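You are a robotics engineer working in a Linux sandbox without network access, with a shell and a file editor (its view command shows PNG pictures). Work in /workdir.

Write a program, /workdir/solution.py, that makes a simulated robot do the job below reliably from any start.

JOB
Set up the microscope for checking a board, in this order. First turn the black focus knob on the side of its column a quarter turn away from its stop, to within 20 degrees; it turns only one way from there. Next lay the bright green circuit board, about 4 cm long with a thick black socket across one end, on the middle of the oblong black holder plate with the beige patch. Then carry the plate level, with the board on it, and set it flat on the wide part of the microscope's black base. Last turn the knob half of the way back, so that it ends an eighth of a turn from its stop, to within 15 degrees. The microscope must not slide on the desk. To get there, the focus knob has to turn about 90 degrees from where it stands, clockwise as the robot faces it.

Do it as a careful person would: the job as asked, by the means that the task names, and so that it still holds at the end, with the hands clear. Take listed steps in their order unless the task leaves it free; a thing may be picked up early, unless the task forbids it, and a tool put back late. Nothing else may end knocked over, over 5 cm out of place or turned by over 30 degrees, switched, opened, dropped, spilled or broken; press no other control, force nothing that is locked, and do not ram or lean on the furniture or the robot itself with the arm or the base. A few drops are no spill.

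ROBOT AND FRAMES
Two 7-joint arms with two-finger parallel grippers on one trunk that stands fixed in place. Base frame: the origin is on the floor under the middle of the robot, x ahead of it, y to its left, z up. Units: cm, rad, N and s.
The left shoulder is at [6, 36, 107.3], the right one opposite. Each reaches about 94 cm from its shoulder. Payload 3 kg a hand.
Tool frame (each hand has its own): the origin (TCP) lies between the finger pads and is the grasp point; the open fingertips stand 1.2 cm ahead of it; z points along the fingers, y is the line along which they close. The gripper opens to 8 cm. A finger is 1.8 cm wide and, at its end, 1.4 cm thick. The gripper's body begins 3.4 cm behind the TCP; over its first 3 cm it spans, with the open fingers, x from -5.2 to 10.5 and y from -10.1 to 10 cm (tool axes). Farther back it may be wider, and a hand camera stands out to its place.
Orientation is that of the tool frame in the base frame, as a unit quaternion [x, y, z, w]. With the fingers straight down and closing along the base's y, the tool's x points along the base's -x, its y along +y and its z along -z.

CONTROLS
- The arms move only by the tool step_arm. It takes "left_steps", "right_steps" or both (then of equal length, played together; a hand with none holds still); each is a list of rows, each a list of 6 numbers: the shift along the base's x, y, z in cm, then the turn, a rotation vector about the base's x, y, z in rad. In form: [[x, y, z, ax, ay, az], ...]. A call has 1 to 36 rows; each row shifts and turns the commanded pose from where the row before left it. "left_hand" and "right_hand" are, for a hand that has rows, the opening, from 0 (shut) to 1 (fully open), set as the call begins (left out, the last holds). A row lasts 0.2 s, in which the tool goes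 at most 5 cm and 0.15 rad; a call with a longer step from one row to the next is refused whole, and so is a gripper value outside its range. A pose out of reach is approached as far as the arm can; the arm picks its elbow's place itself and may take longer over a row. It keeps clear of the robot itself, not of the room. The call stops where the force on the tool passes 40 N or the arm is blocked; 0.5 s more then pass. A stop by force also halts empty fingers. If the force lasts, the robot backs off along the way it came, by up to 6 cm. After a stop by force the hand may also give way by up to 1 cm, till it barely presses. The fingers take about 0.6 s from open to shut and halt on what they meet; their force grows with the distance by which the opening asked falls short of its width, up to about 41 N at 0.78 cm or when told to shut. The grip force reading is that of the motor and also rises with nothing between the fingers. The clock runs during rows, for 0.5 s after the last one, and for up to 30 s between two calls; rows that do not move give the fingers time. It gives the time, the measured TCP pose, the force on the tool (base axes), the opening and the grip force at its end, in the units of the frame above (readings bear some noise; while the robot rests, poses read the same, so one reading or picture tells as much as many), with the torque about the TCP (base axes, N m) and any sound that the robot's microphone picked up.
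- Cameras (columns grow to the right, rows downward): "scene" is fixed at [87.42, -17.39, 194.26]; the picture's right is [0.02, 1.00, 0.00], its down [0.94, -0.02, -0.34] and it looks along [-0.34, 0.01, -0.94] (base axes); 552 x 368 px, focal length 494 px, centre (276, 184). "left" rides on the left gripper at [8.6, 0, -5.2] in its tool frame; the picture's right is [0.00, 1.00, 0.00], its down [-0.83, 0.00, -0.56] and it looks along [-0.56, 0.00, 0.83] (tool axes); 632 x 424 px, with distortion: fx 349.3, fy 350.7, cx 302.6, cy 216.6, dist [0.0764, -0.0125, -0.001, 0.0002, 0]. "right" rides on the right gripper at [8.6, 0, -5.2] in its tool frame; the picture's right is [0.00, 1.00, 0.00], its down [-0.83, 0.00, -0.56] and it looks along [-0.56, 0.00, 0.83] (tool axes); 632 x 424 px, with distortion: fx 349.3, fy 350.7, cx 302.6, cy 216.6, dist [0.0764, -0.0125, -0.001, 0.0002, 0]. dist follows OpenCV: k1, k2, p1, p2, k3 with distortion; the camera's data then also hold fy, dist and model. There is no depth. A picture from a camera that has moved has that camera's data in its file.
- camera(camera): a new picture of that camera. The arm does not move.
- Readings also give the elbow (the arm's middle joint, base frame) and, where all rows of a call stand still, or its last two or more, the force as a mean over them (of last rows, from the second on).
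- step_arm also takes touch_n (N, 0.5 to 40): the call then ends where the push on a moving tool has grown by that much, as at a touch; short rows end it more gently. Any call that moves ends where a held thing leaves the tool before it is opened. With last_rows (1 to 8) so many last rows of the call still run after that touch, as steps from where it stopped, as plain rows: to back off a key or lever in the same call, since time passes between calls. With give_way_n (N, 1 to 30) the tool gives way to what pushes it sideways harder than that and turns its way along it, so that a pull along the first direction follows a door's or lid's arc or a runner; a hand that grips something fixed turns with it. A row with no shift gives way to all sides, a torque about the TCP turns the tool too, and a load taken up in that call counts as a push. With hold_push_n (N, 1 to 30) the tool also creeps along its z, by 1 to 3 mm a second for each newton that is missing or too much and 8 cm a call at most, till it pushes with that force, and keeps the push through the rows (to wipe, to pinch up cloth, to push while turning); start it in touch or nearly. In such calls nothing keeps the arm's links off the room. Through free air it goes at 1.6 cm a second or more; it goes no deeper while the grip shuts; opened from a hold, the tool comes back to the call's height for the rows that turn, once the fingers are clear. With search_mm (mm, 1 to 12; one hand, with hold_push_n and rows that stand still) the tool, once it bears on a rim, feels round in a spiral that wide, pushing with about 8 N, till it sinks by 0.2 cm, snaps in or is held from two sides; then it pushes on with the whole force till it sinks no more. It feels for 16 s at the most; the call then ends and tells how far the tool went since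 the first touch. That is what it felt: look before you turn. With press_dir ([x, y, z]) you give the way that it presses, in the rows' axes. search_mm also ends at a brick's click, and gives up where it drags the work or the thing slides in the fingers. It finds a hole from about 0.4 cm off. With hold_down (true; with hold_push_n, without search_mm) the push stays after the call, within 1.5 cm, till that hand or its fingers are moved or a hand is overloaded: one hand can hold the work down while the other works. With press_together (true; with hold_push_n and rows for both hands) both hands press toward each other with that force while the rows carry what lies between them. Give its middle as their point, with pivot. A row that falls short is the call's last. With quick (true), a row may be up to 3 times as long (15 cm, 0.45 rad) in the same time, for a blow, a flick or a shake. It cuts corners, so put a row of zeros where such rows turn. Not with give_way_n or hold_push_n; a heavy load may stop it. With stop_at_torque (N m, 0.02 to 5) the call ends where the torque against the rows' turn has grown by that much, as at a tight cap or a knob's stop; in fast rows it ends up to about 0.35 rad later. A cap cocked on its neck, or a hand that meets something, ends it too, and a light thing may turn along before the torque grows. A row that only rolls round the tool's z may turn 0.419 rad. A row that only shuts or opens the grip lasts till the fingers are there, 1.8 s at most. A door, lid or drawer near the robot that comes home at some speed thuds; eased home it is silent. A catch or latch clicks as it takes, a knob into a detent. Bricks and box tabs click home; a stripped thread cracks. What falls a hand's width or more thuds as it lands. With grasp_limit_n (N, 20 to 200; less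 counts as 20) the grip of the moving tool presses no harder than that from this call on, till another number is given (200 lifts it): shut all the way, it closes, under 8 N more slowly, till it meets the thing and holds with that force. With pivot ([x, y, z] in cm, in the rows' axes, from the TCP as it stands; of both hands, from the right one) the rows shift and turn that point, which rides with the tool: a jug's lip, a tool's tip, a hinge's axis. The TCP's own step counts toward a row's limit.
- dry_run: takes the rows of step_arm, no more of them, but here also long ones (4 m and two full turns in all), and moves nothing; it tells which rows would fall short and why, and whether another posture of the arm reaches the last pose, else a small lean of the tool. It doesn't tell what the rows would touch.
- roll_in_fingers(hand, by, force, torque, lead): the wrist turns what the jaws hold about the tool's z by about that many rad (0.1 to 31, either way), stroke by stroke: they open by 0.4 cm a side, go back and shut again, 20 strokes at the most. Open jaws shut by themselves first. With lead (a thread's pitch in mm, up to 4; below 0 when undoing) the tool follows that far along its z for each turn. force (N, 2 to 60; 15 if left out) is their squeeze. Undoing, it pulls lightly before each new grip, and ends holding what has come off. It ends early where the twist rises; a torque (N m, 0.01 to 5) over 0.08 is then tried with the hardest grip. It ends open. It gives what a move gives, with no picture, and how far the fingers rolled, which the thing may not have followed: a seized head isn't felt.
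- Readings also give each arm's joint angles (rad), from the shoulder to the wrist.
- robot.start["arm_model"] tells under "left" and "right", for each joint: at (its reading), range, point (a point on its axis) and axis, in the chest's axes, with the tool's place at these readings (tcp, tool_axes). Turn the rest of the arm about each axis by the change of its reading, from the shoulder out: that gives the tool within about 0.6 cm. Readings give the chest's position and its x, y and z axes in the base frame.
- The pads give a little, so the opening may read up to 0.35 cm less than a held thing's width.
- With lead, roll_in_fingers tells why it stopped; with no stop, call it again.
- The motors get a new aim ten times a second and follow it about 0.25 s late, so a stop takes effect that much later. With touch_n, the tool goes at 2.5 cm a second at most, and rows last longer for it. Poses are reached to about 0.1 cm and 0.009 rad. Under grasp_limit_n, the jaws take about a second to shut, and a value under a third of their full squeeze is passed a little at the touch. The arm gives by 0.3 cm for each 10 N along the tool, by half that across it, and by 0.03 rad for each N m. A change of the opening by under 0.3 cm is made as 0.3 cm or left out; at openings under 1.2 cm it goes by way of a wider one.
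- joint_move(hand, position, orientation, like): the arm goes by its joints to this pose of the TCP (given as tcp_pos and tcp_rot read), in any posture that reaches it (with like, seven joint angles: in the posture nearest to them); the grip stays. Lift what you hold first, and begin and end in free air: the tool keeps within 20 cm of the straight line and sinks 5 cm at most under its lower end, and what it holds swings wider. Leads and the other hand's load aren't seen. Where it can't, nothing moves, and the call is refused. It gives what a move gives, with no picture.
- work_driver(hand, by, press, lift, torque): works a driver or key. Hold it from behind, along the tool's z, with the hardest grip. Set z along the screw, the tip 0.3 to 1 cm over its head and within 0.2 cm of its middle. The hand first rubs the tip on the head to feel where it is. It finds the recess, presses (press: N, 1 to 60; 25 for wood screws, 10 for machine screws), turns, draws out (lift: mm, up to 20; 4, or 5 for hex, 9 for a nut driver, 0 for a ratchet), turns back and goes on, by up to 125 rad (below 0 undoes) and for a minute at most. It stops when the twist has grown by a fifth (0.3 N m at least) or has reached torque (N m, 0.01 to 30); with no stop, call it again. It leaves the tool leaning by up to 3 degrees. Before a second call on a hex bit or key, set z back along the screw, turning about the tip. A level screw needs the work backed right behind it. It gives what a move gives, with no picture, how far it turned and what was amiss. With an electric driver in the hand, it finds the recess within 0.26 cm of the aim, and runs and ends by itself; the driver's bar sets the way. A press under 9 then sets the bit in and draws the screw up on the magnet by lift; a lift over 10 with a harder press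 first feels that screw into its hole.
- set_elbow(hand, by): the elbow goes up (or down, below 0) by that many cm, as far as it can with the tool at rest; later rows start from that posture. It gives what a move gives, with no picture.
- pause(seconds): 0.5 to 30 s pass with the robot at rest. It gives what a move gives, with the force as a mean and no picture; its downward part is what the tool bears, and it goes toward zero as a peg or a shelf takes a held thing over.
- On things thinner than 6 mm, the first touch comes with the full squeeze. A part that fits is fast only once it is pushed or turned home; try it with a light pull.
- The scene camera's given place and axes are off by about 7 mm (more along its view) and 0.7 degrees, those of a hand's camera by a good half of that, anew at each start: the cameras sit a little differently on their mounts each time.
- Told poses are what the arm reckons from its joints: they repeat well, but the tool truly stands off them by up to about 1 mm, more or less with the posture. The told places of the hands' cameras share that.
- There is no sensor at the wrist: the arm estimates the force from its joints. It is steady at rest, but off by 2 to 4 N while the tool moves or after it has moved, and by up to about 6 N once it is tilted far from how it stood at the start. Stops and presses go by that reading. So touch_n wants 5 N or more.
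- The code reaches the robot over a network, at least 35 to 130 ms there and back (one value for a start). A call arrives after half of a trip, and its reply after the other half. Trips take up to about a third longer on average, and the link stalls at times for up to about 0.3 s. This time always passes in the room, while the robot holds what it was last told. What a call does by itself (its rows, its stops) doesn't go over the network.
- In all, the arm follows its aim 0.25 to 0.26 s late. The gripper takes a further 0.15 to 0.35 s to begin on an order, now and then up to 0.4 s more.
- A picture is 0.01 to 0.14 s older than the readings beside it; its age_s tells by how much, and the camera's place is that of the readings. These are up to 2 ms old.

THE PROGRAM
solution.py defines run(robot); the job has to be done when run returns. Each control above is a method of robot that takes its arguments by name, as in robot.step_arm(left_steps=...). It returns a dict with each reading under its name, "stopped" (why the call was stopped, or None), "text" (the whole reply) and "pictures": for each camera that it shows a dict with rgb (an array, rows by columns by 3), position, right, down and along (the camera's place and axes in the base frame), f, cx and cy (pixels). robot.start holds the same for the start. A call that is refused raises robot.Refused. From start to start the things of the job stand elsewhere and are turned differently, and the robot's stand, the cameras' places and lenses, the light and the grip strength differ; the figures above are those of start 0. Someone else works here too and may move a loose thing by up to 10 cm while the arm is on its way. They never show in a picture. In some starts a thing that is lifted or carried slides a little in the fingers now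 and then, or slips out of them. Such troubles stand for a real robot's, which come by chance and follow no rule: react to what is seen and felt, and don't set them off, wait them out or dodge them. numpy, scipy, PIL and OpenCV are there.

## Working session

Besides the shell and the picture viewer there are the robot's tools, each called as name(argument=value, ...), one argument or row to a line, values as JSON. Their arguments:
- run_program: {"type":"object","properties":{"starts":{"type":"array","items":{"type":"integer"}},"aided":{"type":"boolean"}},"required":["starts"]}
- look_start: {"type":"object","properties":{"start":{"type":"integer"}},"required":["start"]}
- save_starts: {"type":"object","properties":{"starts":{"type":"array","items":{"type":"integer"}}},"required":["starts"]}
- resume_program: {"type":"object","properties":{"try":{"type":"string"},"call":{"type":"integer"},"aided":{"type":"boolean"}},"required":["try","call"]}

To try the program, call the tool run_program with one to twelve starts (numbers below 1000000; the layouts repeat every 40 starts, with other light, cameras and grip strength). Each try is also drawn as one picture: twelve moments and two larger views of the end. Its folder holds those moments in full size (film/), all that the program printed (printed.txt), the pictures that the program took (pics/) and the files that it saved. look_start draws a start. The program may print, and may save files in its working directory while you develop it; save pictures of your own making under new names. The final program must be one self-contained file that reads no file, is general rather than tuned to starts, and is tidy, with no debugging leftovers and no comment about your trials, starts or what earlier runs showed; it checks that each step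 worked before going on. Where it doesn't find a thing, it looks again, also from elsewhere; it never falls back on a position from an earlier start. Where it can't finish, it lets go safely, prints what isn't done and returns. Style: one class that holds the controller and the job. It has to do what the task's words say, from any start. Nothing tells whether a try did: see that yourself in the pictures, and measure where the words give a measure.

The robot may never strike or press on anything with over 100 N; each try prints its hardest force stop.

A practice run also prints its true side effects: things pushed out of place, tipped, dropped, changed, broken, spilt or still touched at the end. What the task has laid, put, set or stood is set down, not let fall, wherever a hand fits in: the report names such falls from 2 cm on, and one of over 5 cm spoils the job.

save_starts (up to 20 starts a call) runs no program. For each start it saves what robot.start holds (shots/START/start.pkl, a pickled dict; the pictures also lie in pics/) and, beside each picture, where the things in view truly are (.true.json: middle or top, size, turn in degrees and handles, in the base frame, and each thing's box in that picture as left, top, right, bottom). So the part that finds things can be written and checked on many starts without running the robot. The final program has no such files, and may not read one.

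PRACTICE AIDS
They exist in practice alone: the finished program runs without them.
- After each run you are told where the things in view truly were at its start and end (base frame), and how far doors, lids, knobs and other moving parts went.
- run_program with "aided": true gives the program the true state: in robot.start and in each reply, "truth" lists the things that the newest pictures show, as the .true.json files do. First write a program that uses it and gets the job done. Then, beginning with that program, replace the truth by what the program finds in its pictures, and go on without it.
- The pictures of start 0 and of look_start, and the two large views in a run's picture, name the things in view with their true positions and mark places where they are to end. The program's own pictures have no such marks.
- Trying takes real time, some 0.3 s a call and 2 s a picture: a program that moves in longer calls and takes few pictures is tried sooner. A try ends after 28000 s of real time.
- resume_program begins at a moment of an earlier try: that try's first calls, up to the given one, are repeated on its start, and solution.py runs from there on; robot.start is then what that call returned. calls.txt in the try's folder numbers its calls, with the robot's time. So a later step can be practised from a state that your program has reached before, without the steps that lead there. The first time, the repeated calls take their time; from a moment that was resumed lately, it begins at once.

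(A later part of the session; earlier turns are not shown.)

run_program(
  starts=[1020,1021,1022,1023,1024,1025,1026,1027,1028,1029],
  aided=false,
)

```text
start 1020: the program ran to its end; ended at 235 s after 139 calls; force stops 0; side effects: none; picture: runs/023_start1020/film.png
truly, at the start (base frame, cm): focus knob middle [60.4, 41.8, 96.0], turned to -0.0 degrees (shut 0.0, open 300.0); green test board middle [31.2, 55.5, 76.3], turned -28.0 degrees; board holder top [43.3, 56.7, 76.8], turned 43.0 degrees; black board holder middle [43.6, 56.4, 76.5], turned 43.0 degrees; stereo microscope middle [57.9, 34.5, 92.6], turned -142.0 degrees; microscope light key middle [62.9, 38.6, 109.4], slid to -0.0 (shut 0.0, open 0.2)
truly, at the end (base frame, cm): focus knob middle [60.4, 41.8, 96.7], turned to 44.0 degrees (shut 0.0, open 300.0); green test board middle [54.5, 32.7, 78.8], turned 37.0 degrees; black board holder middle [54.8, 32.9, 78.1], turned 128.0 degrees; stereo microscope middle [57.9, 34.5, 92.6], turned -142.0 degrees; microscope light key middle [62.9, 38.6, 109.4], slid to -0.0 (shut 0.0, open 0.2); microscope head middle [56.8, 33.0, 97.9], slid to 0.73 (shut 0.0, open 5.0)
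truly, parts that move: focus knob turns from 0 (shut) to 300 (open) degrees: -0 at the start, -0 to 89.7 on the way, 44 at the end; microscope light key slides from 0 (shut) to 2 (open) mm: -0 at the start, -0 to -0 on the way, -0 at the end; microscope head slides from 0 (shut) to 50 (open) mm: -0 at the start, -0 to 14.9 on the way, 7.3 at the end; alcohol pump dish slides from 0 (shut) to 6 (open) mm: -0 at the start, -0 to -0 on the way, -0 at the end; first organiser lid turns from 0 (shut) to 120 (open) degrees: -0 at the start, -0 to -0 on the way, -0 at the end; third organiser lid turns from 0 (shut) to 120 (open) degrees: -0 at the start, -0 to -0 on the way, -0 at the end; fifth organiser lid turns from 0 (shut) to 120 (open) degrees: -0 at the start, -0 to -0 on the way, -0 at the end
The microscope is set up.

start 1021: the program ran to its end; ended at 220 s after 127 calls; force stops 0; side effects: none; picture: runs/023_start1021/film.png
truly, at the start (base frame, cm): focus knob middle [70.9, -22.4, 96.0], turned to -0.0 degrees (shut 0.0, open 300.0); green test board middle [51.0, 22.2, 76.3], turned 136.0 degrees; board holder top [57.3, 6.7, 76.8], turned 36.0 degrees; black board holder middle [57.5, 6.4, 76.5], turned 36.0 degrees; stereo microscope middle [64.4, -26.6, 92.6], turned 180.0 degrees; microscope light key middle [70.9, -26.5, 109.4], slid to -0.0 (shut 0.0, open 0.2); microscope head middle [62.7, -27.1, 97.2], slid to -0.0 (shut 0.0, open 5.0)
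truly, at the end (base frame, cm): focus knob middle [70.9, -22.4, 96.7], turned to 43.6 degrees (shut 0.0, open 300.0); green test board middle [61.4, -25.9, 78.8], turned 0.0 degrees; board holder top [61.4, -25.9, 78.4], turned -90.0 degrees; black board holder middle [61.0, -25.9, 78.1], turned -90.0 degrees; stereo microscope middle [64.4, -26.6, 92.6], turned 180.0 degrees; microscope head middle [62.7, -27.1, 97.9], slid to 0.73 (shut 0.0, open 5.0); microscope light key middle [70.9, -26.5, 109.4], slid to -0.0 (shut 0.0, open 0.2)
truly, parts that move: focus knob turns from 0 (shut) to 300 (open) degrees: -0 at the start, -0 to 89.3 on the way, 43.6 at the end; microscope light key slides from 0 (shut) to 2 (open) mm: -0 at the start, -0 to -0 on the way, -0 at the end; microscope head slides from 0 (shut) to 50 (open) mm: -0 at the start, -0 to 14.9 on the way, 7.3 at the end; alcohol pump dish slides from 0 (shut) to 6 (open) mm: -0 at the start, -0 to -0 on the way, -0 at the end; first organiser lid turns from 0 (shut) to 120 (open) degrees: -0 at the start, -0 to -0 on the way, -0 at the end; second organiser lid turns from 0 (shut) to 120 (open) degrees: -0 at the start, -0 to -0 on the way, -0 at the end; third organiser lid turns from 0 (shut) to 120 (open) degrees: -0 at the start, -0 to -0 on the way, -0 at the end; fourth organiser lid turns from 0 (shut) to 120 (open) degrees: -0 at the start, -0 to -0 on the way, -0 at the end
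The microscope is set up.

start 1022: the program ran to its end; ended at 207 s after 117 calls; force stops 0; side effects: none; picture: runs/023_start1022/film.png
truly, at the start (base frame, cm): focus knob middle [73.1, -18.8, 96.5], turned to -0.0 degrees (shut 0.0, open 300.0); green test board middle [65.3, 24.3, 76.3], turned 174.0 degrees; board holder top [69.9, 10.5, 76.8], turned -33.0 degrees; black board holder middle [69.7, 10.2, 76.5], turned -33.0 degrees; stereo microscope middle [74.9, -26.2, 92.9], turned -109.0 degrees; microscope light key middle [76.8, -20.6, 109.9], slid to -0.0 (shut 0.0, open 0.2); microscope head middle [74.8, -28.2, 97.4], slid to -0.0 (shut 0.0, open 5.0)
truly, at the end (base frame, cm): focus knob middle [73.0, -18.9, 98.0], turned to 88.8 degrees (shut 0.0, open 300.0); green test board middle [73.4, -28.7, 79.0], turned 160.0 degrees; board holder top [73.7, -28.6, 78.6], turned -19.0 degrees; black board holder middle [73.5, -29.0, 78.3], turned -19.0 degrees; stereo microscope middle [74.9, -26.2, 92.9], turned -109.0 degrees; microscope head middle [74.8, -28.2, 98.9], slid to 1.48 (shut 0.0, open 5.0); microscope light key middle [76.8, -20.5, 109.8], slid to -0.0 (shut 0.0, open 0.2); stereo microscope cord middle [86.3, -35.7, 78.4]; stereo microscope plug middle [83.1, -50.5, 78.0], turned 66.0 degrees; screen heating plate middle [97.5, -31.5, 79.2], turned 90.0 degrees; beige pocket book middle [94.1, -10.5, 76.5], turned 91.0 degrees; screen heating plate cord middle [94.2, -55.3, 78.3]; heating plate knob middle [105.1, -37.5, 78.8], turned to 0.0 degrees (shut 0.0, open 90.0); black rubber pad middle [96.4, 1.7, 76.0], turned 90.0 degrees
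truly, parts that move: focus knob turns from 0 (shut) to 300 (open) degrees: -0 at the start, -0 to 89.6 on the way, 88.8 at the end; microscope light key slides from 0 (shut) to 2 (open) mm: -0 at the start, -0 to -0 on the way, -0 at the end; microscope head slides from 0 (shut) to 50 (open) mm: -0 at the start, -0 to 14.9 on the way, 14.8 at the end; heating plate knob turns from 0 (shut) to 90 (open) degrees: 0 at the start, 0 to 0 on the way, 0 at the end; alcohol pump dish slides from 0 (shut) to 6 (open) mm: -0 at the start, -0 to -0 on the way, -0 at the end; first organiser lid turns from 0 (shut) to 120 (open) degrees: -0 at the start, -0 to -0 on the way, -0 at the end; second organiser lid turns from 0 (shut) to 120 (open) degrees: -0 at the start, -0 to -0 on the way, -0 at the end; third organiser lid turns from 0 (shut) to 120 (open) degrees: -0 at the start, -0 to -0 on the way, -0 at the end
Not done, as no grip takes the board to the plate and the plate to the base: put the board on the plate and the plate on the base; turn the knob half of the way back; take the hands clear

start 1023: the program ran to its end; ended at 287 s after 172 calls; force stops 0; side effects: none; picture: runs/023_start1023/film.png
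truly, at the start (base frame, cm): focus knob middle [94.3, -8.1, 96.0], turned to -0.0 degrees (shut 0.0, open 300.0); green test board middle [52.0, 12.9, 76.3], turned 154.0 degrees; board holder top [58.7, 2.2, 76.8], turned -24.0 degrees; black board holder middle [58.5, 1.8, 76.5], turned -24.0 degrees; stereo microscope middle [92.6, -15.6, 92.6], turned -135.0 degrees; microscope head middle [91.8, -17.2, 97.2], slid to -0.0 (shut 0.0, open 5.0); alcohol pump dish middle [66.5, 30.4, 83.8], slid to -0.0 (shut 0.0, open 0.6); microscope light key middle [97.2, -11.0, 109.4], slid to -0.0 (shut 0.0, open 0.2)
truly, at the end (base frame, cm): focus knob middle [94.3, -8.1, 96.7], turned to 43.6 degrees (shut 0.0, open 300.0); green test board middle [89.7, -17.0, 78.8], turned 135.0 degrees; board holder top [89.7, -16.8, 78.4], turned -45.0 degrees; black board holder middle [89.4, -17.1, 78.1], turned -45.0 degrees; stereo microscope middle [92.6, -15.6, 92.6], turned -135.0 degrees
truly, parts that move: focus knob turns from 0 (shut) to 300 (open) degrees: -0 at the start, -0 to 89.6 on the way, 43.6 at the end; microscope head slides from 0 (shut) to 50 (open) mm: -0 at the start, -0 to 14.9 on the way, 7.3 at the end; alcohol pump dish slides from 0 (shut) to 6 (open) mm: -0 at the start, -0 to -0 on the way, -0 at the end; microscope light key slides from 0 (shut) to 2 (open) mm: -0 at the start, -0 to -0 on the way, -0 at the end; first organiser lid turns from 0 (shut) to 120 (open) degrees: -0 at the start, -0 to -0 on the way, -0 at the end; second organiser lid turns from 0 (shut) to 120 (open) degrees: -0 at the start, -0 to -0 on the way, -0 at the end; third organiser lid turns from 0 (shut) to 120 (open) degrees: -0 at the start, -0 to -0 on the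 way, -0 at the end; fourth organiser lid turns from 0 (shut) to 120 (open) degrees: -0 at the start, -0 to -0 on the way, -0 at the end
The microscope is set up.

start 1024: the program ran to its end; ended at 231 s after 129 calls; force stops 0; side effects: none; picture: runs/023_start1024/film.png
truly, at the start (base frame, cm): focus knob middle [74.0, -19.9, 96.0], turned to -0.0 degrees (shut 0.0, open 300.0); green test board middle [72.5, 41.0, 76.3], turned 73.0 degrees; board holder top [65.6, 0.5, 76.8], turned 150.0 degrees; black board holder middle [65.8, 0.8, 76.5], turned 150.0 degrees; stereo microscope middle [67.2, -23.3, 92.6], turned 174.0 degrees; microscope light key middle [73.6, -23.9, 109.4], slid to -0.0 (shut 0.0, open 0.2); microscope head middle [65.4, -23.7, 97.2], slid to -0.0 (shut 0.0, open 5.0)
truly, at the end (base frame, cm): focus knob middle [74.0, -19.9, 96.7], turned to 43.9 degrees (shut 0.0, open 300.0); green test board middle [63.7, -22.5, 78.8], turned -8.0 degrees; board holder top [63.3, -22.4, 78.4], turned 83.0 degrees; black board holder middle [63.7, -22.5, 78.1], turned 83.0 degrees; stereo microscope middle [67.2, -23.3, 92.6], turned 174.0 degrees; microscope head middle [65.4, -23.7, 97.9], slid to 0.73 (shut 0.0, open 5.0)
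truly, parts that move: focus knob turns from 0 (shut) to 300 (open) degrees: -0 at the start, -0 to 89.3 on the way, 43.9 at the end; microscope light key slides from 0 (shut) to 2 (open) mm: -0 at the start, -0 to -0 on the way, -0 at the end; microscope head slides from 0 (shut) to 50 (open) mm: -0 at the start, -0 to 14.9 on the way, 7.3 at the end; alcohol pump dish slides from 0 (shut) to 6 (open) mm: -0 at the start, -0 to -0 on the way, -0 at the end; first organiser lid turns from 0 (shut) to 120 (open) degrees: -0 at the start, -0 to -0 on the way, -0 at the end; second organiser lid turns from 0 (shut) to 120 (open) degrees: -0 at the start, -0 to -0 on the way, -0 at the end; fifth organiser lid turns from 0 (shut) to 120 (open) degrees: -0 at the start, -0 to -0 on the way, -0 at the end
The microscope is set up.

start 1025: the program ran to its end; ended at 235 s after 127 calls; force stops 0; side effects: none; picture: runs/023_start1025/film.png
truly, at the start (base frame, cm): focus knob middle [70.0, -17.2, 96.0], turned to -0.0 degrees (shut 0.0, open 300.0); green test board middle [62.6, 42.2, 76.3], turned -104.0 degrees; board holder top [56.5, 16.7, 76.8], turned -95.0 degrees; black board holder middle [56.1, 16.7, 76.5], turned -95.0 degrees; stereo microscope middle [62.5, -19.1, 92.6], turned 162.0 degrees; microscope light key middle [68.7, -21.1, 109.4], slid to -0.0 (shut 0.0, open 0.2); microscope head middle [60.7, -19.1, 97.2], slid to -0.0 (shut 0.0, open 5.0)
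truly, at the end (base frame, cm): focus knob middle [70.0, -17.2, 96.7], turned to 43.7 degrees (shut 0.0, open 300.0); green test board middle [59.6, -17.7, 78.8], turned -110.0 degrees; board holder top [59.8, -17.7, 78.4], turned -108.0 degrees; black board holder middle [59.5, -17.5, 78.1], turned -108.0 degrees; stereo microscope middle [62.5, -19.1, 92.6], turned 162.0 degrees; microscope light key middle [68.7, -21.1, 109.4], slid to -0.0 (shut 0.0, open 0.2); microscope head middle [60.7, -19.1, 97.9], slid to 0.73 (shut 0.0, open 5.0)
truly, parts that move: focus knob turns from 0 (shut) to 300 (open) degrees: -0 at the start, -0 to 89.4 on the way, 43.7 at the end; microscope light key slides from 0 (shut) to 2 (open) mm: -0 at the start, -0 to -0 on the way, -0 at the end; microscope head slides from 0 (shut) to 50 (open) mm: -0 at the start, -0 to 14.9 on the way, 7.3 at the end; alcohol pump dish slides from 0 (shut) to 6 (open) mm: -0 at the start, -0 to -0 on the way, -0 at the end; second organiser lid turns from 0 (shut) to 120 (open) degrees: -0 at the start, -0 to -0 on the way, -0 at the end; first organiser lid turns from 0 (shut) to 120 (open) degrees: -0 at the start, -0 to -0 on the way, -0 at the end; fifth organiser lid turns from 0 (shut) to 120 (open) degrees: -0 at the start, -0 to -0 on the way, -0 at the end
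The microscope is set up.

start 1026: the program ran to its end; ended at 247 s after 144 calls; force stops 0; side effects: none; picture: runs/023_start1026/film.png
truly, at the start (base frame, cm): focus knob middle [47.1, -30.4, 96.0], turned to -0.0 degrees (shut 0.0, open 300.0); green test board middle [49.7, 41.3, 76.3], turned -176.0 degrees; board holder top [50.6, 8.9, 76.8], turned 148.0 degrees; black board holder middle [50.8, 9.2, 76.5], turned 148.0 degrees; stereo microscope middle [54.3, -27.7, 92.6], turned -12.0 degrees; microscope head middle [56.1, -27.5, 97.2], slid to -0.0 (shut 0.0, open 5.0); alcohol pump dish middle [73.5, 29.5, 83.8], slid to -0.0 (shut 0.0, open 0.6)
truly, at the end (base frame, cm): focus knob middle [47.1, -30.4, 96.7], turned to 43.3 degrees (shut 0.0, open 300.0); green test board middle [58.3, -26.6, 78.8], turned -103.0 degrees; board holder top [58.5, -26.4, 78.4], turned -102.0 degrees; black board holder middle [58.1, -26.3, 78.1], turned -102.0 degrees; stereo microscope middle [54.3, -27.7, 92.6], turned -12.0 degrees; microscope light key middle [47.9, -26.4, 109.4], slid to -0.0 (shut 0.0, open 0.2); microscope head middle [56.1, -27.5, 97.9], slid to 0.72 (shut 0.0, open 5.0)
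truly, parts that move: focus knob turns from 0 (shut) to 300 (open) degrees: -0 at the start, -0 to 89.2 on the way, 43.3 at the end; microscope head slides from 0 (shut) to 50 (open) mm: -0 at the start, -0 to 14.9 on the way, 7.2 at the end; alcohol pump dish slides from 0 (shut) to 6 (open) mm: -0 at the start, -0 to -0 on the way, -0 at the end; microscope light key slides from 0 (shut) to 2 (open) mm: -0 at the start, -0 to -0 on the way, -0 at the end; fifth organiser lid turns from 0 (shut) to 120 (open) degrees: -0 at the start, -0 to -0 on the way, -0 at the end; fourth organiser lid turns from 0 (shut) to 120 (open) degrees: -0 at the start, -0 to -0 on the way, -0 at the end; third organiser lid turns from 0 (shut) to 120 (open) degrees: -0 at the start, -0 to -0 on the way, -0 at the end; first organiser lid turns from 0 (shut) to 120 (open) degrees: -0 at the start, -0 to -0 on the way, -0 at the end
The microscope is set up.

start 1027: the program ran to its end; ended at 122 s after 70 calls; force stops 0; side effects: none; picture: runs/023_start1027/film.png
truly, at the start (base frame, cm): focus knob middle [68.8, -10.5, 96.0], turned to -0.0 degrees (shut 0.0, open 300.0); green test board middle [55.8, 26.0, 76.3], turned -146.0 degrees; board holder top [58.3, 13.0, 76.8], turned -166.0 degrees; black board holder middle [58.2, 13.4, 76.5], turned -166.0 degrees; stereo microscope middle [63.0, -15.6, 92.6], turned -171.0 degrees; microscope light key middle [69.4, -14.5, 109.4], slid to -0.0 (shut 0.0, open 0.2); microscope head middle [61.4, -16.4, 97.2], slid to -0.0 (shut 0.0, open 5.0)
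truly, at the end (base frame, cm): focus knob middle [68.8, -10.5, 97.5], turned to 89.4 degrees (shut 0.0, open 300.0); green test board middle [58.1, 13.1, 77.2], turned -167.0 degrees; board holder top [58.3, 13.0, 76.8], turned -166.0 degrees; black board holder middle [58.2, 13.4, 76.5], turned -166.0 degrees; stereo microscope middle [63.0, -15.6, 92.6], turned -171.0 degrees; blue phone battery middle [82.5, 23.2, 76.2], turned 94.0 degrees; microscope head middle [61.4, -16.4, 98.7], slid to 1.49 (shut 0.0, open 5.0); black rubber pad middle [86.4, 6.7, 76.0], turned 90.0 degrees; blue screen cloth middle [81.9, 32.2, 76.3], its own corners [[85.8, 28.2, 76.3], [85.8, 36.0, 76.3], [78.0, 36.2, 76.3], [78.0, 28.4, 76.3]], 100% lying open; beige pocket book middle [84.1, -5.4, 76.5], turned 91.0 degrees; microscope light key middle [69.4, -14.5, 109.4], slid to -0.0 (shut 0.0, open 0.2); rosin pot lid middle [90.1, 28.4, 78.7], turned 90.0 degrees; white plastic sleeve middle [92.8, 18.4, 76.0], its own corners [[87.1, 11.0, 76.1], [102.0, 16.8, 76.0], [98.6, 25.7, 76.0], [83.7, 20.0, 76.0]], 100% lying open; amber rosin pot middle [90.1, 28.4, 77.1], turned 90.0 degrees; alcohol pump pot middle [83.5, 39.5, 79.4], turned 90.0 degrees; white-battery phone frame middle [94.1, 18.8, 76.3], turned 19.0 degrees
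truly, parts that move: focus knob turns from 0 (shut) to 300 (open) degrees: -0 at the start, -0 to 89.4 on the way, 89.4 at the end; microscope light key slides from 0 (shut) to 2 (open) mm: -0 at the start, -0 to -0 on the way, -0 at the end; microscope head slides from 0 (shut) to 50 (open) mm: -0 at the start, -0 to 14.9 on the way, 14.9 at the end; first organiser lid turns from 0 (shut) to 120 (open) degrees: -0 at the start, -0 to -0 on the way, -0 at the end; second organiser lid turns from 0 (shut) to 120 (open) degrees: -0 at the start, -0 to -0 on the way, -0 at the end
Not done, as no grip takes the board to the plate and the plate to the base: put the board on the plate and the plate on the base; turn the knob half of the way back; take the hands clear

start 1028: the program ran to its end; ended at 229 s after 127 calls; force stops 0; side effects: none; picture: runs/023_start1028/film.png
truly, at the start (base frame, cm): focus knob middle [60.9, -22.4, 96.0], turned to -0.0 degrees (shut 0.0, open 300.0); green test board middle [57.3, 24.0, 76.3], turned 156.0 degrees; board holder top [55.6, 11.6, 76.8], turned -60.0 degrees; black board holder middle [55.3, 11.4, 76.5], turned -60.0 degrees; stereo microscope middle [54.4, -26.5, 92.6], turned -180.0 degrees; microscope light key middle [60.9, -26.5, 109.4], slid to -0.0 (shut 0.0, open 0.2); microscope head middle [52.7, -27.1, 97.2], slid to -0.0 (shut 0.0, open 5.0)
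truly, at the end (base frame, cm): focus knob middle [60.9, -22.4, 96.7], turned to 44.0 degrees (shut 0.0, open 300.0); green test board middle [50.9, -26.2, 78.8], turned -179.0 degrees; board holder top [51.3, -26.1, 78.4], turned -90.0 degrees; black board holder middle [50.9, -26.1, 78.1], turned -90.0 degrees; stereo microscope middle [54.4, -26.5, 92.6], turned -180.0 degrees; microscope light key middle [60.9, -26.5, 109.4], slid to -0.0 (shut 0.0, open 0.2); microscope head middle [52.7, -27.1, 97.9], slid to 0.73 (shut 0.0, open 5.0)
truly, parts that move: focus knob turns from 0 (shut) to 300 (open) degrees: -0 at the start, -0 to 89.7 on the way, 44 at the end; microscope light key slides from 0 (shut) to 2 (open) mm: -0 at the start, -0 to -0 on the way, -0 at the end; microscope head slides from 0 (shut) to 50 (open) mm: -0 at the start, -0 to 15 on the way, 7.3 at the end; alcohol pump dish slides from 0 (shut) to 6 (open) mm: -0 at the start, -0 to -0 on the way, -0 at the end; fifth organiser lid turns from 0 (shut) to 120 (open) degrees: -0 at the start, -0 to -0 on the way, -0 at the end; fourth organiser lid turns from 0 (shut) to 120 (open) degrees: -0 at the start, -0 to -0 on the way, -0 at the end; third organiser lid turns from 0 (shut) to 120 (open) degrees: -0 at the start, -0 to -0 on the way, -0 at the end; second organiser lid turns from 0 (shut) to 120 (open) degrees: -0 at the start, -0 to -0 on the way, -0 at the end
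The microscope is set up.

start 1029: the program ran to its end; ended at 276 s after 158 calls; force stops 0; side effects: none; picture: runs/023_start1029/film.png
truly, at the start (base frame, cm): focus knob middle [94.3, -15.2, 96.0], turned to -0.0 degrees (shut 0.0, open 300.0); green test board middle [51.3, 19.9, 76.3], turned -166.0 degrees; board holder top [64.0, 3.0, 76.8], turned 28.0 degrees; black board holder middle [64.2, 2.7, 76.5], turned 28.0 degrees; stereo microscope middle [92.6, -22.7, 92.6], turned -135.0 degrees
truly, at the end (base frame, cm): focus knob middle [94.3, -15.2, 96.7], turned to 43.5 degrees (shut 0.0, open 300.0); green test board middle [90.1, -24.6, 78.8], turned 134.0 degrees; board holder top [90.1, -24.4, 78.4], turned -45.0 degrees; black board holder middle [89.9, -24.7, 78.1], turned -45.0 degrees; stereo microscope middle [92.6, -22.7, 92.6], turned -135.0 degrees
truly, parts that move: focus knob turns from 0 (shut) to 300 (open) degrees: -0 at the start, -0 to 89.3 on the way, 43.5 at the end; microscope head slides from 0 (shut) to 50 (open) mm: -0 at the start, -0 to 14.9 on the way, 7.2 at the end; microscope light key slides from 0 (shut) to 2 (open) mm: -0 at the start, -0 to -0 on the way, -0 at the end; alcohol pump dish slides from 0 (shut) to 6 (open) mm: -0 at the start, -0 to -0 on the way, -0 at the end; first organiser lid turns from 0 (shut) to 120 (open) degrees: -0 at the start, -0 to -0 on the way, -0 at the end; second organiser lid turns from 0 (shut) to 120 (open) degrees: -0 at the start, -0 to -0 on the way, -0 at the end; third organiser lid turns from 0 (shut) to 120 (open) degrees: -0 at the start, -0 to -0 on the way, -0 at the end; fifth organiser lid turns from 0 (shut) to 120 (open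) degrees: -0 at the start, -0 to -0 on the way, -0 at the end
The microscope is set up.
```

View /workdir/runs/023_start1022/film.png

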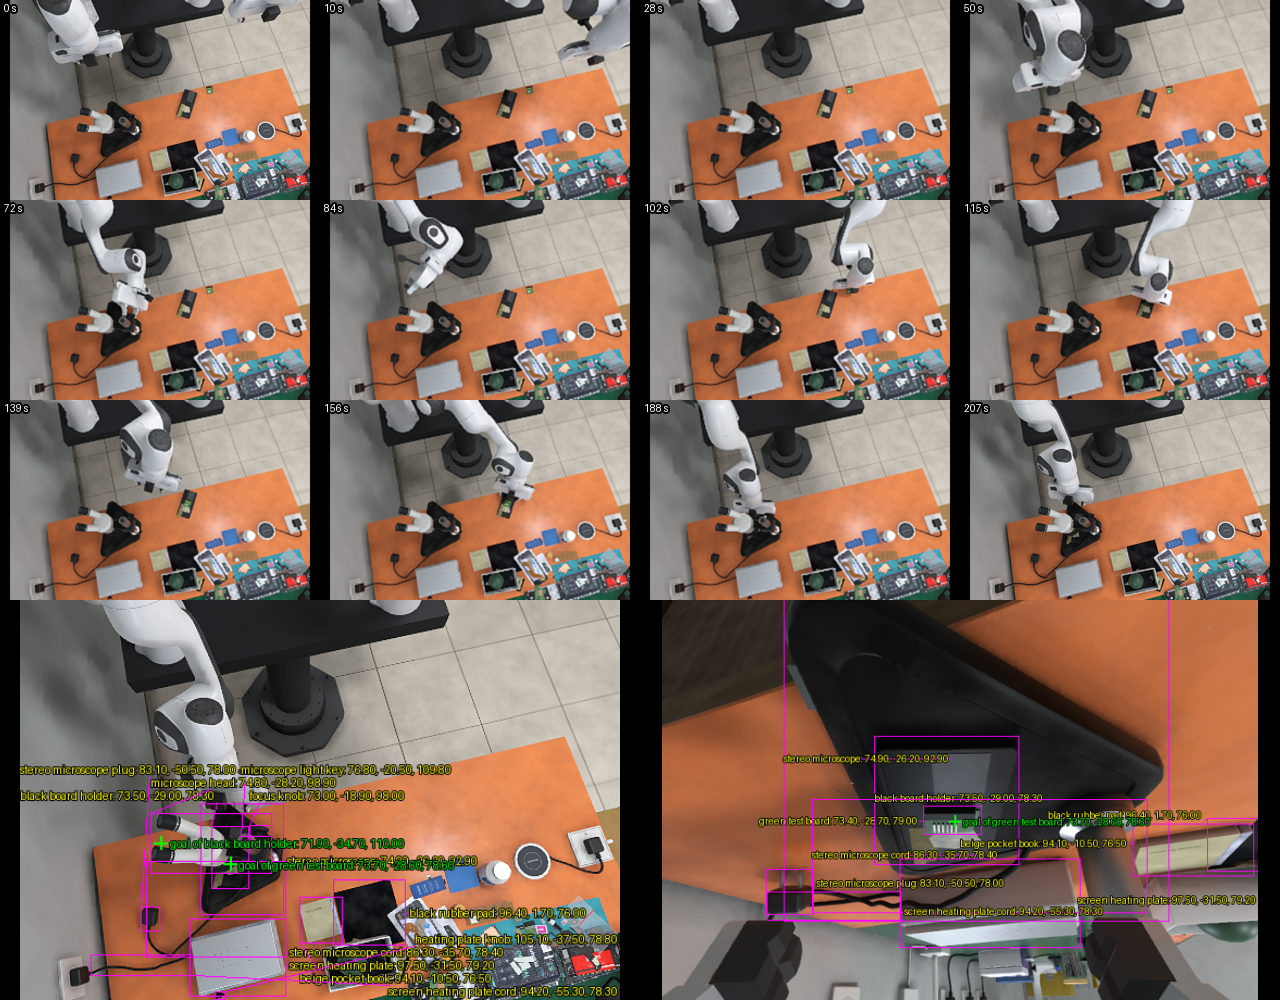

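View /workdir/runs/023_start1027/film.png

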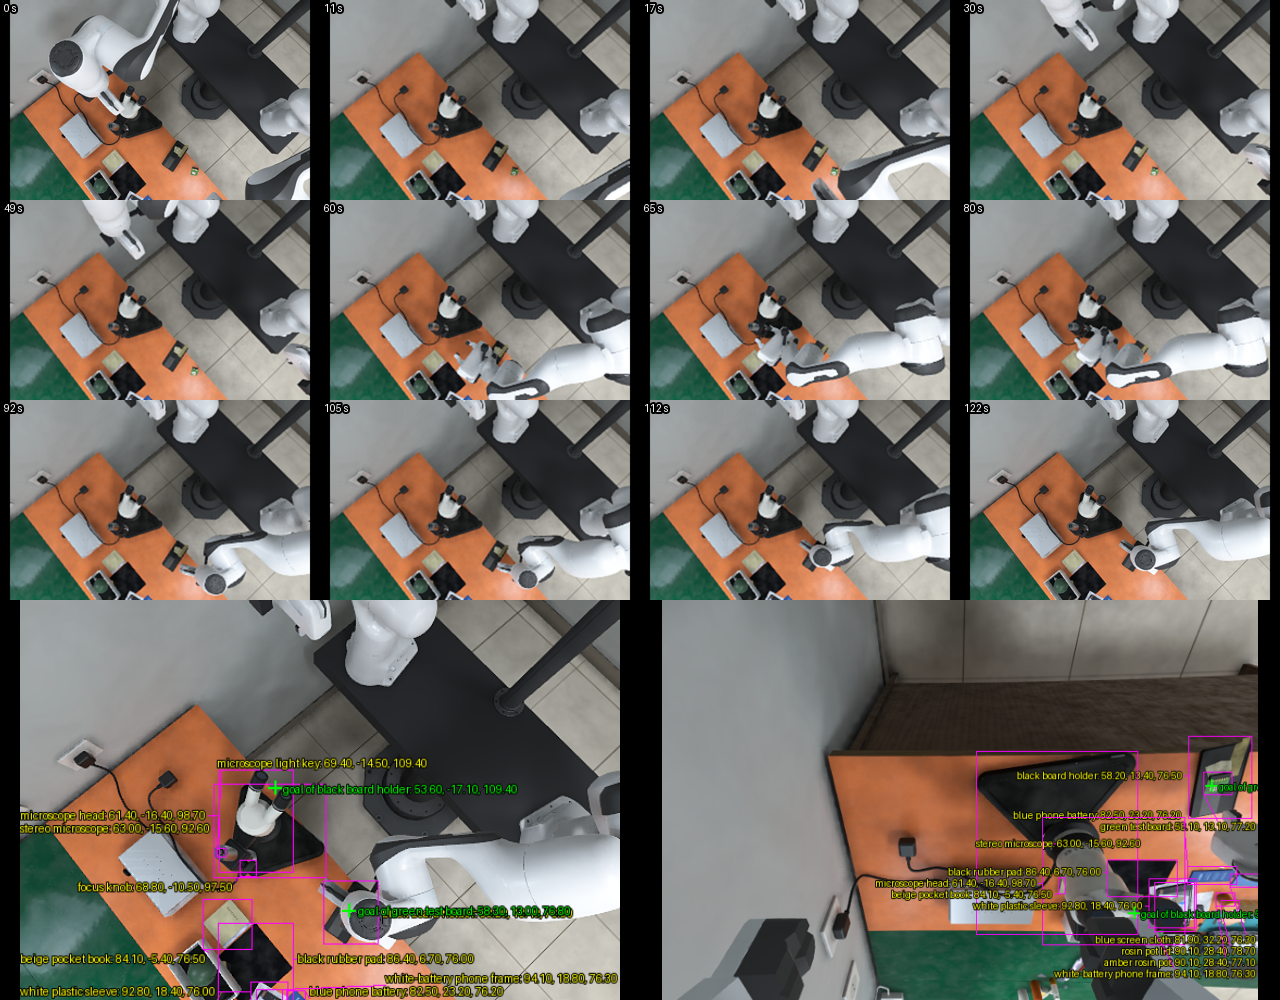

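```bash
cd /workdir/dev && cp ../solution.py final_022.py && sed -n 1,420p p3_job.py
```

```text
# ---------------------------------------------------------------- the controller and the job

class MicroscopeSetup:
    """Controls the robot and does the job."""

    def __init__(self, robot):
        self.robot, self.readings = robot, robot.start
        self.random = np.random.default_rng(0)
        self.arms = {hand: read_arm(robot.start, hand) for hand in HANDS}
        self.rests = {hand: self.joints(hand) for hand in HANDS}
        self.mounts = {}
        self.shunned = []           # postures that an arm could not get to
        self.working = None         # the hand that is away from its rest
        self.holding = None         # what it holds
        self.desk = self.desk_half = None
        self.desk_height = USUAL_DESK_HEIGHT
        self.walls = []
        self.map_corner = self.clutter = self.bare = None
        self.microscope, self.rise, self.knob_degrees = None, 0.0, 0.0
        self.microscope_parts = microscope_parts()
        self.plate = loose_thing("holder plate", plate_parts(), PLATE_PATTERN, PLATE_SIZE[:2], 0.5)
        self.board = loose_thing("circuit board", board_parts(), BOARD_PATTERN, BOARD_SIZE, 0.25)

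    def run(self):
        steps = [("find the things", self.survey),
                 ("turn the knob a quarter turn", lambda: self.turn_knob(90)),
                 ("put the board on the plate and the plate on the base", self.load_microscope),
                 ("turn the knob half of the way back", lambda: self.turn_knob(45)),
                 ("take the hands clear", self.rest)]
        for done, (_, step) in enumerate(steps):
            try:
                step()
            except (RuntimeError, self.robot.Refused) as trouble:
                self.let_go()
                print(f"Not done, as {trouble}: " + "; ".join(name for name, _ in steps[done:]))
                return
        print("The microscope is set up.")

    # ------------------------------------------------------------ readings and motions

    def call(self, control, **arguments):
        """Uses a control that gives readings; tells whether it ran to its end."""
        self.readings = getattr(self.robot, control)(**arguments)
        return not self.readings["stopped"]

    def tool(self, hand):
        return pose(self.readings[hand + "_tcp_pos"],
                    Rotation.from_quat(self.readings[hand + "_tcp_rot"]).as_rotvec())

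    def joints(self, hand):
        return np.array(self.readings[hand + "_joint angles"])

    def opening(self, hand):
        return self.readings[hand + "_grip_width"]

    def move(self, *goals, step=2.5, turn=0.1, **options):
        """Leads the working hand through some poses; tells whether it got to the last."""
        hand = self.working
        path = between(np.array([[self.tool(hand), *goals]]), step, turn)[0][0]
        rows = np.hstack(difference(path[:-1], path[1:])).tolist()
        for some in batches(rows, 36):
            if not self.call("step_arm", **{hand + "_steps": some}, **options):
                return False
        distance, angle = gap(self.tool(hand), goals[-1])
        return distance < 0.8 and angle < 0.07

    def set_fingers(self, opening, force=200):
        self.call("step_arm", grasp_limit_n=force, **{
            self.working + "_steps": [STILL] * 5, self.working + "_hand": opening / FULL_OPENING})

    def touch_down(self, depth):
        """Lowers the hand gently until it touches, by some depth at most; how far it went."""
        start = self.tool(self.working)
        self.move(shifted(start, -depth * Z), step=0.1, touch_n=6)
        return start[2, 3] - self.tool(self.working)[2, 3]

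    def assume(self, posture):
        """Moves the working arm by its joints to a posture nearby; tells whether it got there."""
        hand = self.working
        tool = forward(self.arms[hand], posture[None])[0][0]
        try:
            return self.call("joint_move", hand=hand, position=tool[:3, 3].tolist(),
                             orientation=Rotation.from_matrix(tool[:3, :3]).as_quat().tolist(),
                             like=posture.tolist()) and np.abs(self.joints(hand) - posture).max() < 0.3
        except self.robot.Refused:
            return False

    def travel(self, hand, goal):
        """Takes an arm to a posture, with the other arm at rest; tells whether it got there."""
        if self.working not in (None, hand):
            self.rest()
        self.working = hand
        for attempt in range(3):
            route = self.route(hand, goal, direct=attempt == 0)
            if route and all(self.assume(posture) for posture in route):
                return True
        return False

    def approach(self, ways):
        """Takes an arm to the beginning of the best of some ways, and gives that way or None."""
        for _ in range(4):
            way = self.plan(ways)
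            if way is None or self.travel(way.hand, way.posture):
                return way
            self.shunned.append(way.posture)
        return None

    def rest(self):
        if self.working and not self.travel(self.working, self.rests[self.working]):
            raise RuntimeError(f"the {self.working} arm finds no clear route to its rest")
        self.working = None

    def let_go(self):
        """Sets down whatever is held, opens the hand and draws it back."""
        if self.holding:
            if self.holding != "knob":
                self.touch_down(self.tool(self.working)[2, 3] - self.desk_height)
            self.set_fingers(FULL_OPENING)
            self.holding = None
            self.move(backed(self.tool(self.working)), touch_n=10)

    # ------------------------------------------------------------ keeping clear

    def to_things(self, points):
        """Distance of points from the wall and from all that stands tall on the desk."""
        distance = np.full(points.shape[:-1], 99.0)
        for wall in self.walls:
            distance = np.minimum(distance, points @ wall[:3] + wall[3])
        if self.clutter is None:
            return np.minimum(distance, to_box(carry(inverse(self.desk), points), 0,
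                                               [*self.desk_half, TALLEST]))
        local = carry(inverse(self.microscope), points)
        near = np.hypot(local[..., 0] - 7, local[..., 1]) < 28
        distance[near] = np.minimum(distance[near], to_microscope(local[near], self.rise))
        return np.minimum(distance, ndimage.map_coordinates(
            self.clutter, np.moveaxis(points - self.map_corner, -1, 0), order=1, cval=99))

    def to_obstacles(self, hand, points):
        """Distance of points of an arm from all but the desk top, the resting arm included."""
        distances = [self.to_things(points)]
        if self.microscope is not None:
            local = carry(inverse(self.microscope), points)
            distances += [np.maximum(outside_base(local), local[..., 2] - BASE_TOP),
                          to_box(local, KNOB + self.rise * Z, [2.1, 0.6, 2.1])]
        other = HANDS[hand == "left"]
        tool, joints, _ = forward(self.arms[other], self.rests[other][None])
        shoulder, elbow, wrist = joints[0, [1, 3, 4]]
        chain = [shoulder - 33 * Z, shoulder, elbow, wrist, backed(tool[0], 5)[:3, 3]]
        return np.min(distances + [to_rod(points, start, end, 11.5)
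                                   for start, end in zip(chain, chain[1:])], 0)

    def to_own_foot(self, hand, points):
        shoulder = self.arms[hand].points[1]
        return to_rod(points, shoulder - 33 * Z, shoulder + 7 * Z, 10.5)

    def hand_clearance(self, hand, tools):
        """How far a hand at some poses stays from obstacles, and from the desk top."""
        middles, radii = carry(tools, HAND_SPHERES[:, :3]), HAND_SPHERES[:, 3]
        distance = np.minimum(self.to_obstacles(hand, middles), self.to_own_foot(hand, middles))
        return (distance - radii).min(-1), (middles[..., 2] - radii).min(-1) - self.desk_height

    def link_clearance(self, hand, points, axes):
        middles = link_spheres(self.arms[hand], points, axes)
        distance = np.minimum(self.to_obstacles(hand, middles), middles[..., 2] - self.desk_height)
        distance[:, :5] = np.minimum(distance[:, :5], self.to_own_foot(hand, middles[:, :5]))
        return (distance - LINK_RADII).min(-1)

    def clearance(self, hand, postures):
        """How far the whole arm stays from everything in each of some postures."""
        tools, points, axes = forward(self.arms[hand], postures)
        fingers = finger_spheres(self.opening(hand))
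        tips = carry(tools, fingers[:, :3])
        to_tips = np.minimum(self.to_obstacles(hand, tips), tips[..., 2] - self.desk_height)
        return np.min([*self.hand_clearance(hand, tools), self.link_clearance(hand, points, axes),
                       (to_tips - fingers[:, 3]).min(-1)], 0)

    def route(self, hand, goal, direct=True):
        """Postures, close together, by which an arm gets to a goal well clear of everything."""
        arm, start = self.arms[hand], self.joints(hand)
        ends = self.clearance(hand, np.array([start, goal])).min()
        searches = [(1, 0, 5)] * direct + [(80, 0.4, 4), (80, 0.6, 3), (160, 0.9, 2)]
        for count, spread, margin in searches:
            shares = self.random.uniform([0, 0.5], [0.5, 1], (count, 2))[..., None]
            detours = self.random.normal(0, spread, (count, 2, 7)) * self.random.random((count, 1, 1))
            vias = np.clip(start + shares * (goal - start) + detours, arm.low + 0.1, arm.high - 0.1)
            corners = np.concatenate([np.tile(start, (count, 1, 1)), vias,
                                      np.tile(goal, (count, 1, 1))], 1)
            postures = np.linspace(corners[:, :-1], corners[:, 1:], 20, axis=2)
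            clear = self.clearance(hand, postures.reshape(-1, 7)).reshape(count, -1)
            costs = (np.linalg.norm(np.diff(corners, axis=1), axis=2).sum(1)
                     + 30 * shortfall(clear, 7).mean(1))
            costs[clear.min(1) < min(margin, ends - 0.3)] = np.inf
            if np.isfinite(costs.min()):
                best = corners[costs.argmin()] if spread else [start, goal]
                return [posture for here, there in zip(best, best[1:]) for posture in
                        np.linspace(here, there, int(np.abs(there - here).max() / 0.6) + 2)[1:]]
        return []

    def has_room(self, places):
        """Whether the desk was seen to be empty where a plate would lie at a pose (or at many)."""
        points = carry(places, PLATE_ROOM)
        cells = np.moveaxis((points - self.map_corner)[..., :2], -1, 0)
        return (ndimage.map_coordinates(self.bare, cells, order=0) & ~self.on_base(points)).all(-1)

    # ------------------------------------------------------------ choosing a way

    def plan(self, ways):
        """The best of some ways (key poses and a cost each) with its hand and first posture."""
        if not ways:
            return None
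        paths, marks = between(np.array([way.keys for way in ways]), 4, 0.25)
        common = np.array([way.cost for way in ways], float)
        if hasattr(ways[0], "load"):
            laden, loads = paths[:, marks[2]:marks[-2] + 1], np.array([way.load for way in ways])
            for some in batches(np.arange(len(ways)), 200):
                common[some] += self.load_costs(carry(laden[some], loads[some, None]))
        best = SimpleNamespace(cost=np.inf)
        for hand in HANDS:
            wrists = paths[..., :3, 3] - 20.7 * paths[..., :3, 2]
            stretch = np.linalg.norm(wrists - self.arms[hand].points[1], axis=-1).max(1)
            usable = np.flatnonzero((stretch < REACH) & np.isfinite(common))
            costs = np.full(len(ways), np.inf)
            for some in batches(usable, 60):
                costs[some] = (common[some] + self.hand_costs(hand, paths[some])
                               + 3 * shortfall(REACH - stretch[some], 8)
                               + 0.5 * (self.working not in (None, hand)))
            for some in batches(np.argsort(costs)[:np.isfinite(costs).sum()], 30):
                if costs[some[0]] + 0.5 > best.cost:
                    break
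                totals, postures = self.arm_costs(hand, paths[some])
                totals += costs[some, None]
                k, seed = np.unravel_index(totals.argmin(), totals.shape)
                if totals[k, seed] < best.cost:
                    best = altered(ways[some[k]], cost=totals[k, seed], hand=hand,
                                   posture=postures[k, seed])
        return best if np.isfinite(best.cost) else None

    def load_costs(self, points):
        """Costs for paths on which a load's points come near other things or leave the desk top."""
        clear = self.to_things(points).min((1, 2))
        inside = self.desk_half - np.abs(carry(inverse(self.desk), points.mean(2))[..., :2])
        costs = 3 * shortfall(clear, 3) + 3 * shortfall(np.maximum(inside.min((1, 2)), -2), 5)
        return np.where(clear < 0.6, np.inf, costs)

    def hand_costs(self, hand, paths):
        """Costs for paths on which the hand comes near things."""
        body, desk = (clear.min(1) for clear in self.hand_clearance(hand, paths))
        fingers = finger_spheres(FULL_OPENING)
        tips = (self.to_things(carry(paths, fingers[:, :3])) - fingers[:, 3]).min((1, 2))
        return np.where((body < 0.4) | (desk < 1) | (tips < 0.2), np.inf,
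                        6 * shortfall(body, 2.5) + shortfall(body, 6) + 2 * shortfall(desk, 3))

    def arm_costs(self, hand, paths, seeds=16):
        """Follows paths from several first postures each; gives the costs and those postures."""
        arm, now = self.arms[hand], self.joints(hand)
        paths = np.repeat(paths, seeds, 0)
        x, y = (paths[:, 0, :2, 3] - arm.points[1, :2]).T
        guesses = self.random.uniform([-0.6, -0.3, -0.8, 1.2, -2.2, 0.3, arm.low[6]],
                                      [0.6, 1.0, 0.8, 2.3, 2.2, 2.2, arm.high[6]], (len(paths), 7))
        guesses[:, 0] -= arm.side * np.arctan2(y, x)
        guesses[::seeds] = now
        first = solve(arm, paths[:, 0], guesses, 40)[0]
        low = np.maximum(arm.low, [-9, -9, -9, 0.5, -9, -9, -9])
        high = np.minimum(arm.high, [9, 9, 9, 9, 9, 2.8, 9])
        costs = 0.12 * np.linalg.norm(first - now, axis=1) + 0.3 * first[:, 2] ** 2
        for posture in self.shunned:
            costs[np.abs(first - posture).max(1) < 0.4] = np.inf
        margin, clear = np.full((2, len(paths)), np.inf)
        postures, alive = first.copy(), np.arange(len(paths))
        for k in range(paths.shape[1]):
            reached, miss = solve(arm, paths[alive, k], postures[alive], 5)
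            swing = np.abs(reached - postures[alive]).max(1)
            postures[alive] = reached
            costs[alive] += 0.1 * swing + 2 * np.maximum(swing - 0.28, 0)
            margin[alive] = np.minimum(margin[alive], np.minimum(reached - low, high - reached).min(1))
            clear[alive] = np.minimum(clear[alive],
                                      self.link_clearance(hand, *forward(arm, reached)[1:]))
            failed = (miss > 0.2) | (swing > 0.5) | (margin[alive] < 0.08) | (clear[alive] < 1.5)
            costs[alive[failed]] = np.inf
            alive = alive[~failed]
            if not len(alive):
                break
        costs += 4 * shortfall(margin, 0.5) + 4 * shortfall(clear, 7)
        return costs.reshape(-1, seeds), first.reshape(-1, seeds, 7)

    # ------------------------------------------------------------ looking

    def view(self, name, picture):
        """A picture with its camera's best known pose and a mask of what the robot leaves open."""
        frame = facing(picture["position"], picture["along"], picture["down"])
        view = SimpleNamespace(
            frame=frame, focal=np.array([picture["f"], picture.get("fy", picture["f"])]),
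            centre=np.array([picture["cx"], picture["cy"]]), dist=picture.get("dist", np.zeros(5)),
            smooth=cv2.GaussianBlur(picture["rgb"].astype(np.float32), (0, 0), 0.8),
            colours=colour_maps(picture["rgb"]), open=np.ones(picture["rgb"].shape[:2], np.float32),
            doubt=np.diag(np.array([0.7, 0.7, 1.2, 0.012, 0.012, 0.012]) ** 2))
        if name in HANDS:
            self.calibrate(name, view)
            mount = self.mounts[name]
            tool = frame @ inverse(mount.told)
            tool[:3, 3] = self.tool(name)[:3, 3]
            view.frame = tool @ mount.true
            view.doubt = mount.doubt + np.diag(np.repeat([0.05, 0.002], 3) ** 2)
            view = without(view, [carry(tool, finger) for finger in finger_corners(self.opening(name))])
        for hand in HANDS:
            if hand != name:
                tool, points, axes = forward(self.arms[hand], self.joints(hand)[None])
                middles = np.vstack([link_spheres(self.arms[hand], points, axes)[0],
                                     carry(tool[0], HAND_SPHERES[:, :3])])
                radii = 1.25 * np.r_[LINK_RADII, HAND_SPHERES[:, 3]]
                view = without(view, middles[:, None] + radii[:, None, None] * BALL)
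        return view

    def calibrate(self, hand, view):
        """Measures how a camera sits on its hand, from its first few views of the open fingers."""
        mount = self.mounts.setdefault(hand, SimpleNamespace(
            told=inverse(self.tool(hand)) @ view.frame, views=[]))
        if len(mount.views) < 5 and self.opening(hand) > FULL_OPENING - 0.1:
            mount.views.append(altered(view, colours=None))
            mount.true, mount.doubt = fit_mount(mount.views, mount.told)

    def without_microscope(self, view):
        """A view in which the microscope hides what lies behind it, and its base counts as desk."""
        base, *rest = [carry(self.microscope, part.corners + part.rises * self.rise * Z)
                       for part in self.microscope_parts]
        on_base = view.open - without(view, [base]).open
        view = without(view, rest)
        view.colours = {**view.colours,
                        "desk": np.maximum(view.colours["desk"], on_base * view.colours["grey"])}
        return view

    def look(self):
        self.call("pause", seconds=0.5)
        return self.view(self.working, self.robot.camera(camera=self.working)["pictures"][self.working])

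    def go_and_look(self, target, distance, elevation, azimuth, baseline=0):
        """Views of a target from about this direction: a stereo pair if there is a baseline."""
        ways = []
        for farther, steeper, aside, up in product((0, 8), (-15, 0, 15), range(-60, 61, 20), (1, -1)):
            slope, yaw = np.radians(elevation + steeper), azimuth + np.radians(aside)
            out = np.array([np.cos(yaw), np.sin(yaw), 0])
            along = np.cos(slope) * out - np.sin(slope) * Z
            camera = facing(target - (distance + farther) * along, along,
                            up * (np.sin(slope) * out + np.cos(slope) * Z))
            tool = camera @ inverse(self.mounts["left"].told)
            ways.append(SimpleNamespace(
                keys=[shifted(tool, side * baseline / 2 * camera[:3, 0]) for side in (-1, 1)],
                cost=farther / 8 + abs(steeper) / 20 + (aside / 30) ** 2 + (up < 0)))
        way = self.approach(ways)
        if way is None:
            return []
        views = [self.look()]
        if baseline and self.move(way.keys[1]):
            views.append(self.look())
        return views

    def scan(self, elevation, offset, baseline=0):
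        """Lists of views from places along the desk."""
        stations = np.arange(-1, 2) * self.desk_half[0] / 2 + offset
        return [self.go_and_look(carry(self.desk, np.array([x, -1, 0]))[0], 58, elevation,
                                 heading(self.desk) + np.pi / 2, baseline) for x in stations]

    def survey(self):
        """Finds the desk, the wall, the microscope, the clutter, the plate and the board."""
        first = [self.view(name, picture) for name, picture in self.robot.start["pictures"].items()]
        self.desk, self.desk_half = fit_desk(first, self.desk_height)
        self.suppose_walls()
        for hand in HANDS:
            self.choose_rest(hand)
        pairs = []
        for elevation, offset in ((62, 0), (50, 15), (75, -15)):
            pairs += [pair for pair in self.scan(elevation, offset, baseline=8) if len(pair) == 2]
            if self.find_microscope([pair[0] for pair in pairs] + first) and len(pairs) > 1:
                break
        else:
            raise RuntimeError("the microscope was not found")
        self.walls = [wall for wall in self.walls if wall @ self.microscope[:, 3] < self.desk_half[0]]
        for thing in (self.plate, self.board):
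            self.locate(thing, [pair[0] for pair in pairs], self.desk[:3, 3], self.desk_half[0])
        pairs = [[self.without_microscope(view) for view in pair] for pair in pairs]
        self.map_desk(sum(pairs, []), np.vstack([stereo_points(*pair) for pair in pairs]))

    def suppose_walls(self):
        """Takes a wall to stand at each end of the desk that the robot does not reach beyond."""
        shoulders = np.array([arm.points[1] for arm in self.arms.values()])
        for side in (-1, 1):
            inward = side * self.desk[:3, 0]
            wall = np.r_[inward, self.desk_half[0] - inward @ self.desk[:3, 3]]
            if (shoulders @ inward + wall[3]).min() > 12:
                self.walls.append(wall)

    def choose_rest(self, hand):
        """Folds an arm up, as far to its own side as the wall lets it."""
        postures = np.array([[swing, -0.85, 0, 2.3, 0, 1.69, 0] for swing in (0, 0.2, 0.4, 0.6, 0.8)])
        self.travel(hand, postures[np.minimum(self.clearance(hand, postures), 7).argmax()])
        self.rests[hand], self.working = self.joints(hand), None

    def map_desk(self, views, points):
        """Notes where the desk is bare, and what stands up from it besides the things of the job."""
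        table = ground(np.r_[self.desk[:2, 3], self.desk_height], 80, 1.0)
        self.map_corner = table[0, 0]
        self.bare = colour_at(views, "desk", table, 0) > 0.65
        local = carry(inverse(self.microscope), points)
        points = points[(to_microscope(local, 0) > 3.5) & (outside_base(local) > 1.5)]
        for thing in (self.plate, self.board):
            if thing.sure:
                points = points[to_box(carry(inverse(thing.pose), points), 0, [*thing.half, 3]) > 1]
                self.bare |= to_box(carry(inverse(thing.pose), table), 0, [*thing.half, 3]) < 2
        self.bare &= self.on_desk(table, 0)
        self.clutter = clutter_distances(points - self.map_corner, self.bare)

    def on_desk(self, points, margin):
        return (np.abs(carry(inverse(self.desk), points)[..., :2]) < self.desk_half + margin).all(-1)

    def on_base(self, points):
        return outside_base(carry(inverse(self.microscope), points)) < 0

    def find_microscope(self, views):
```

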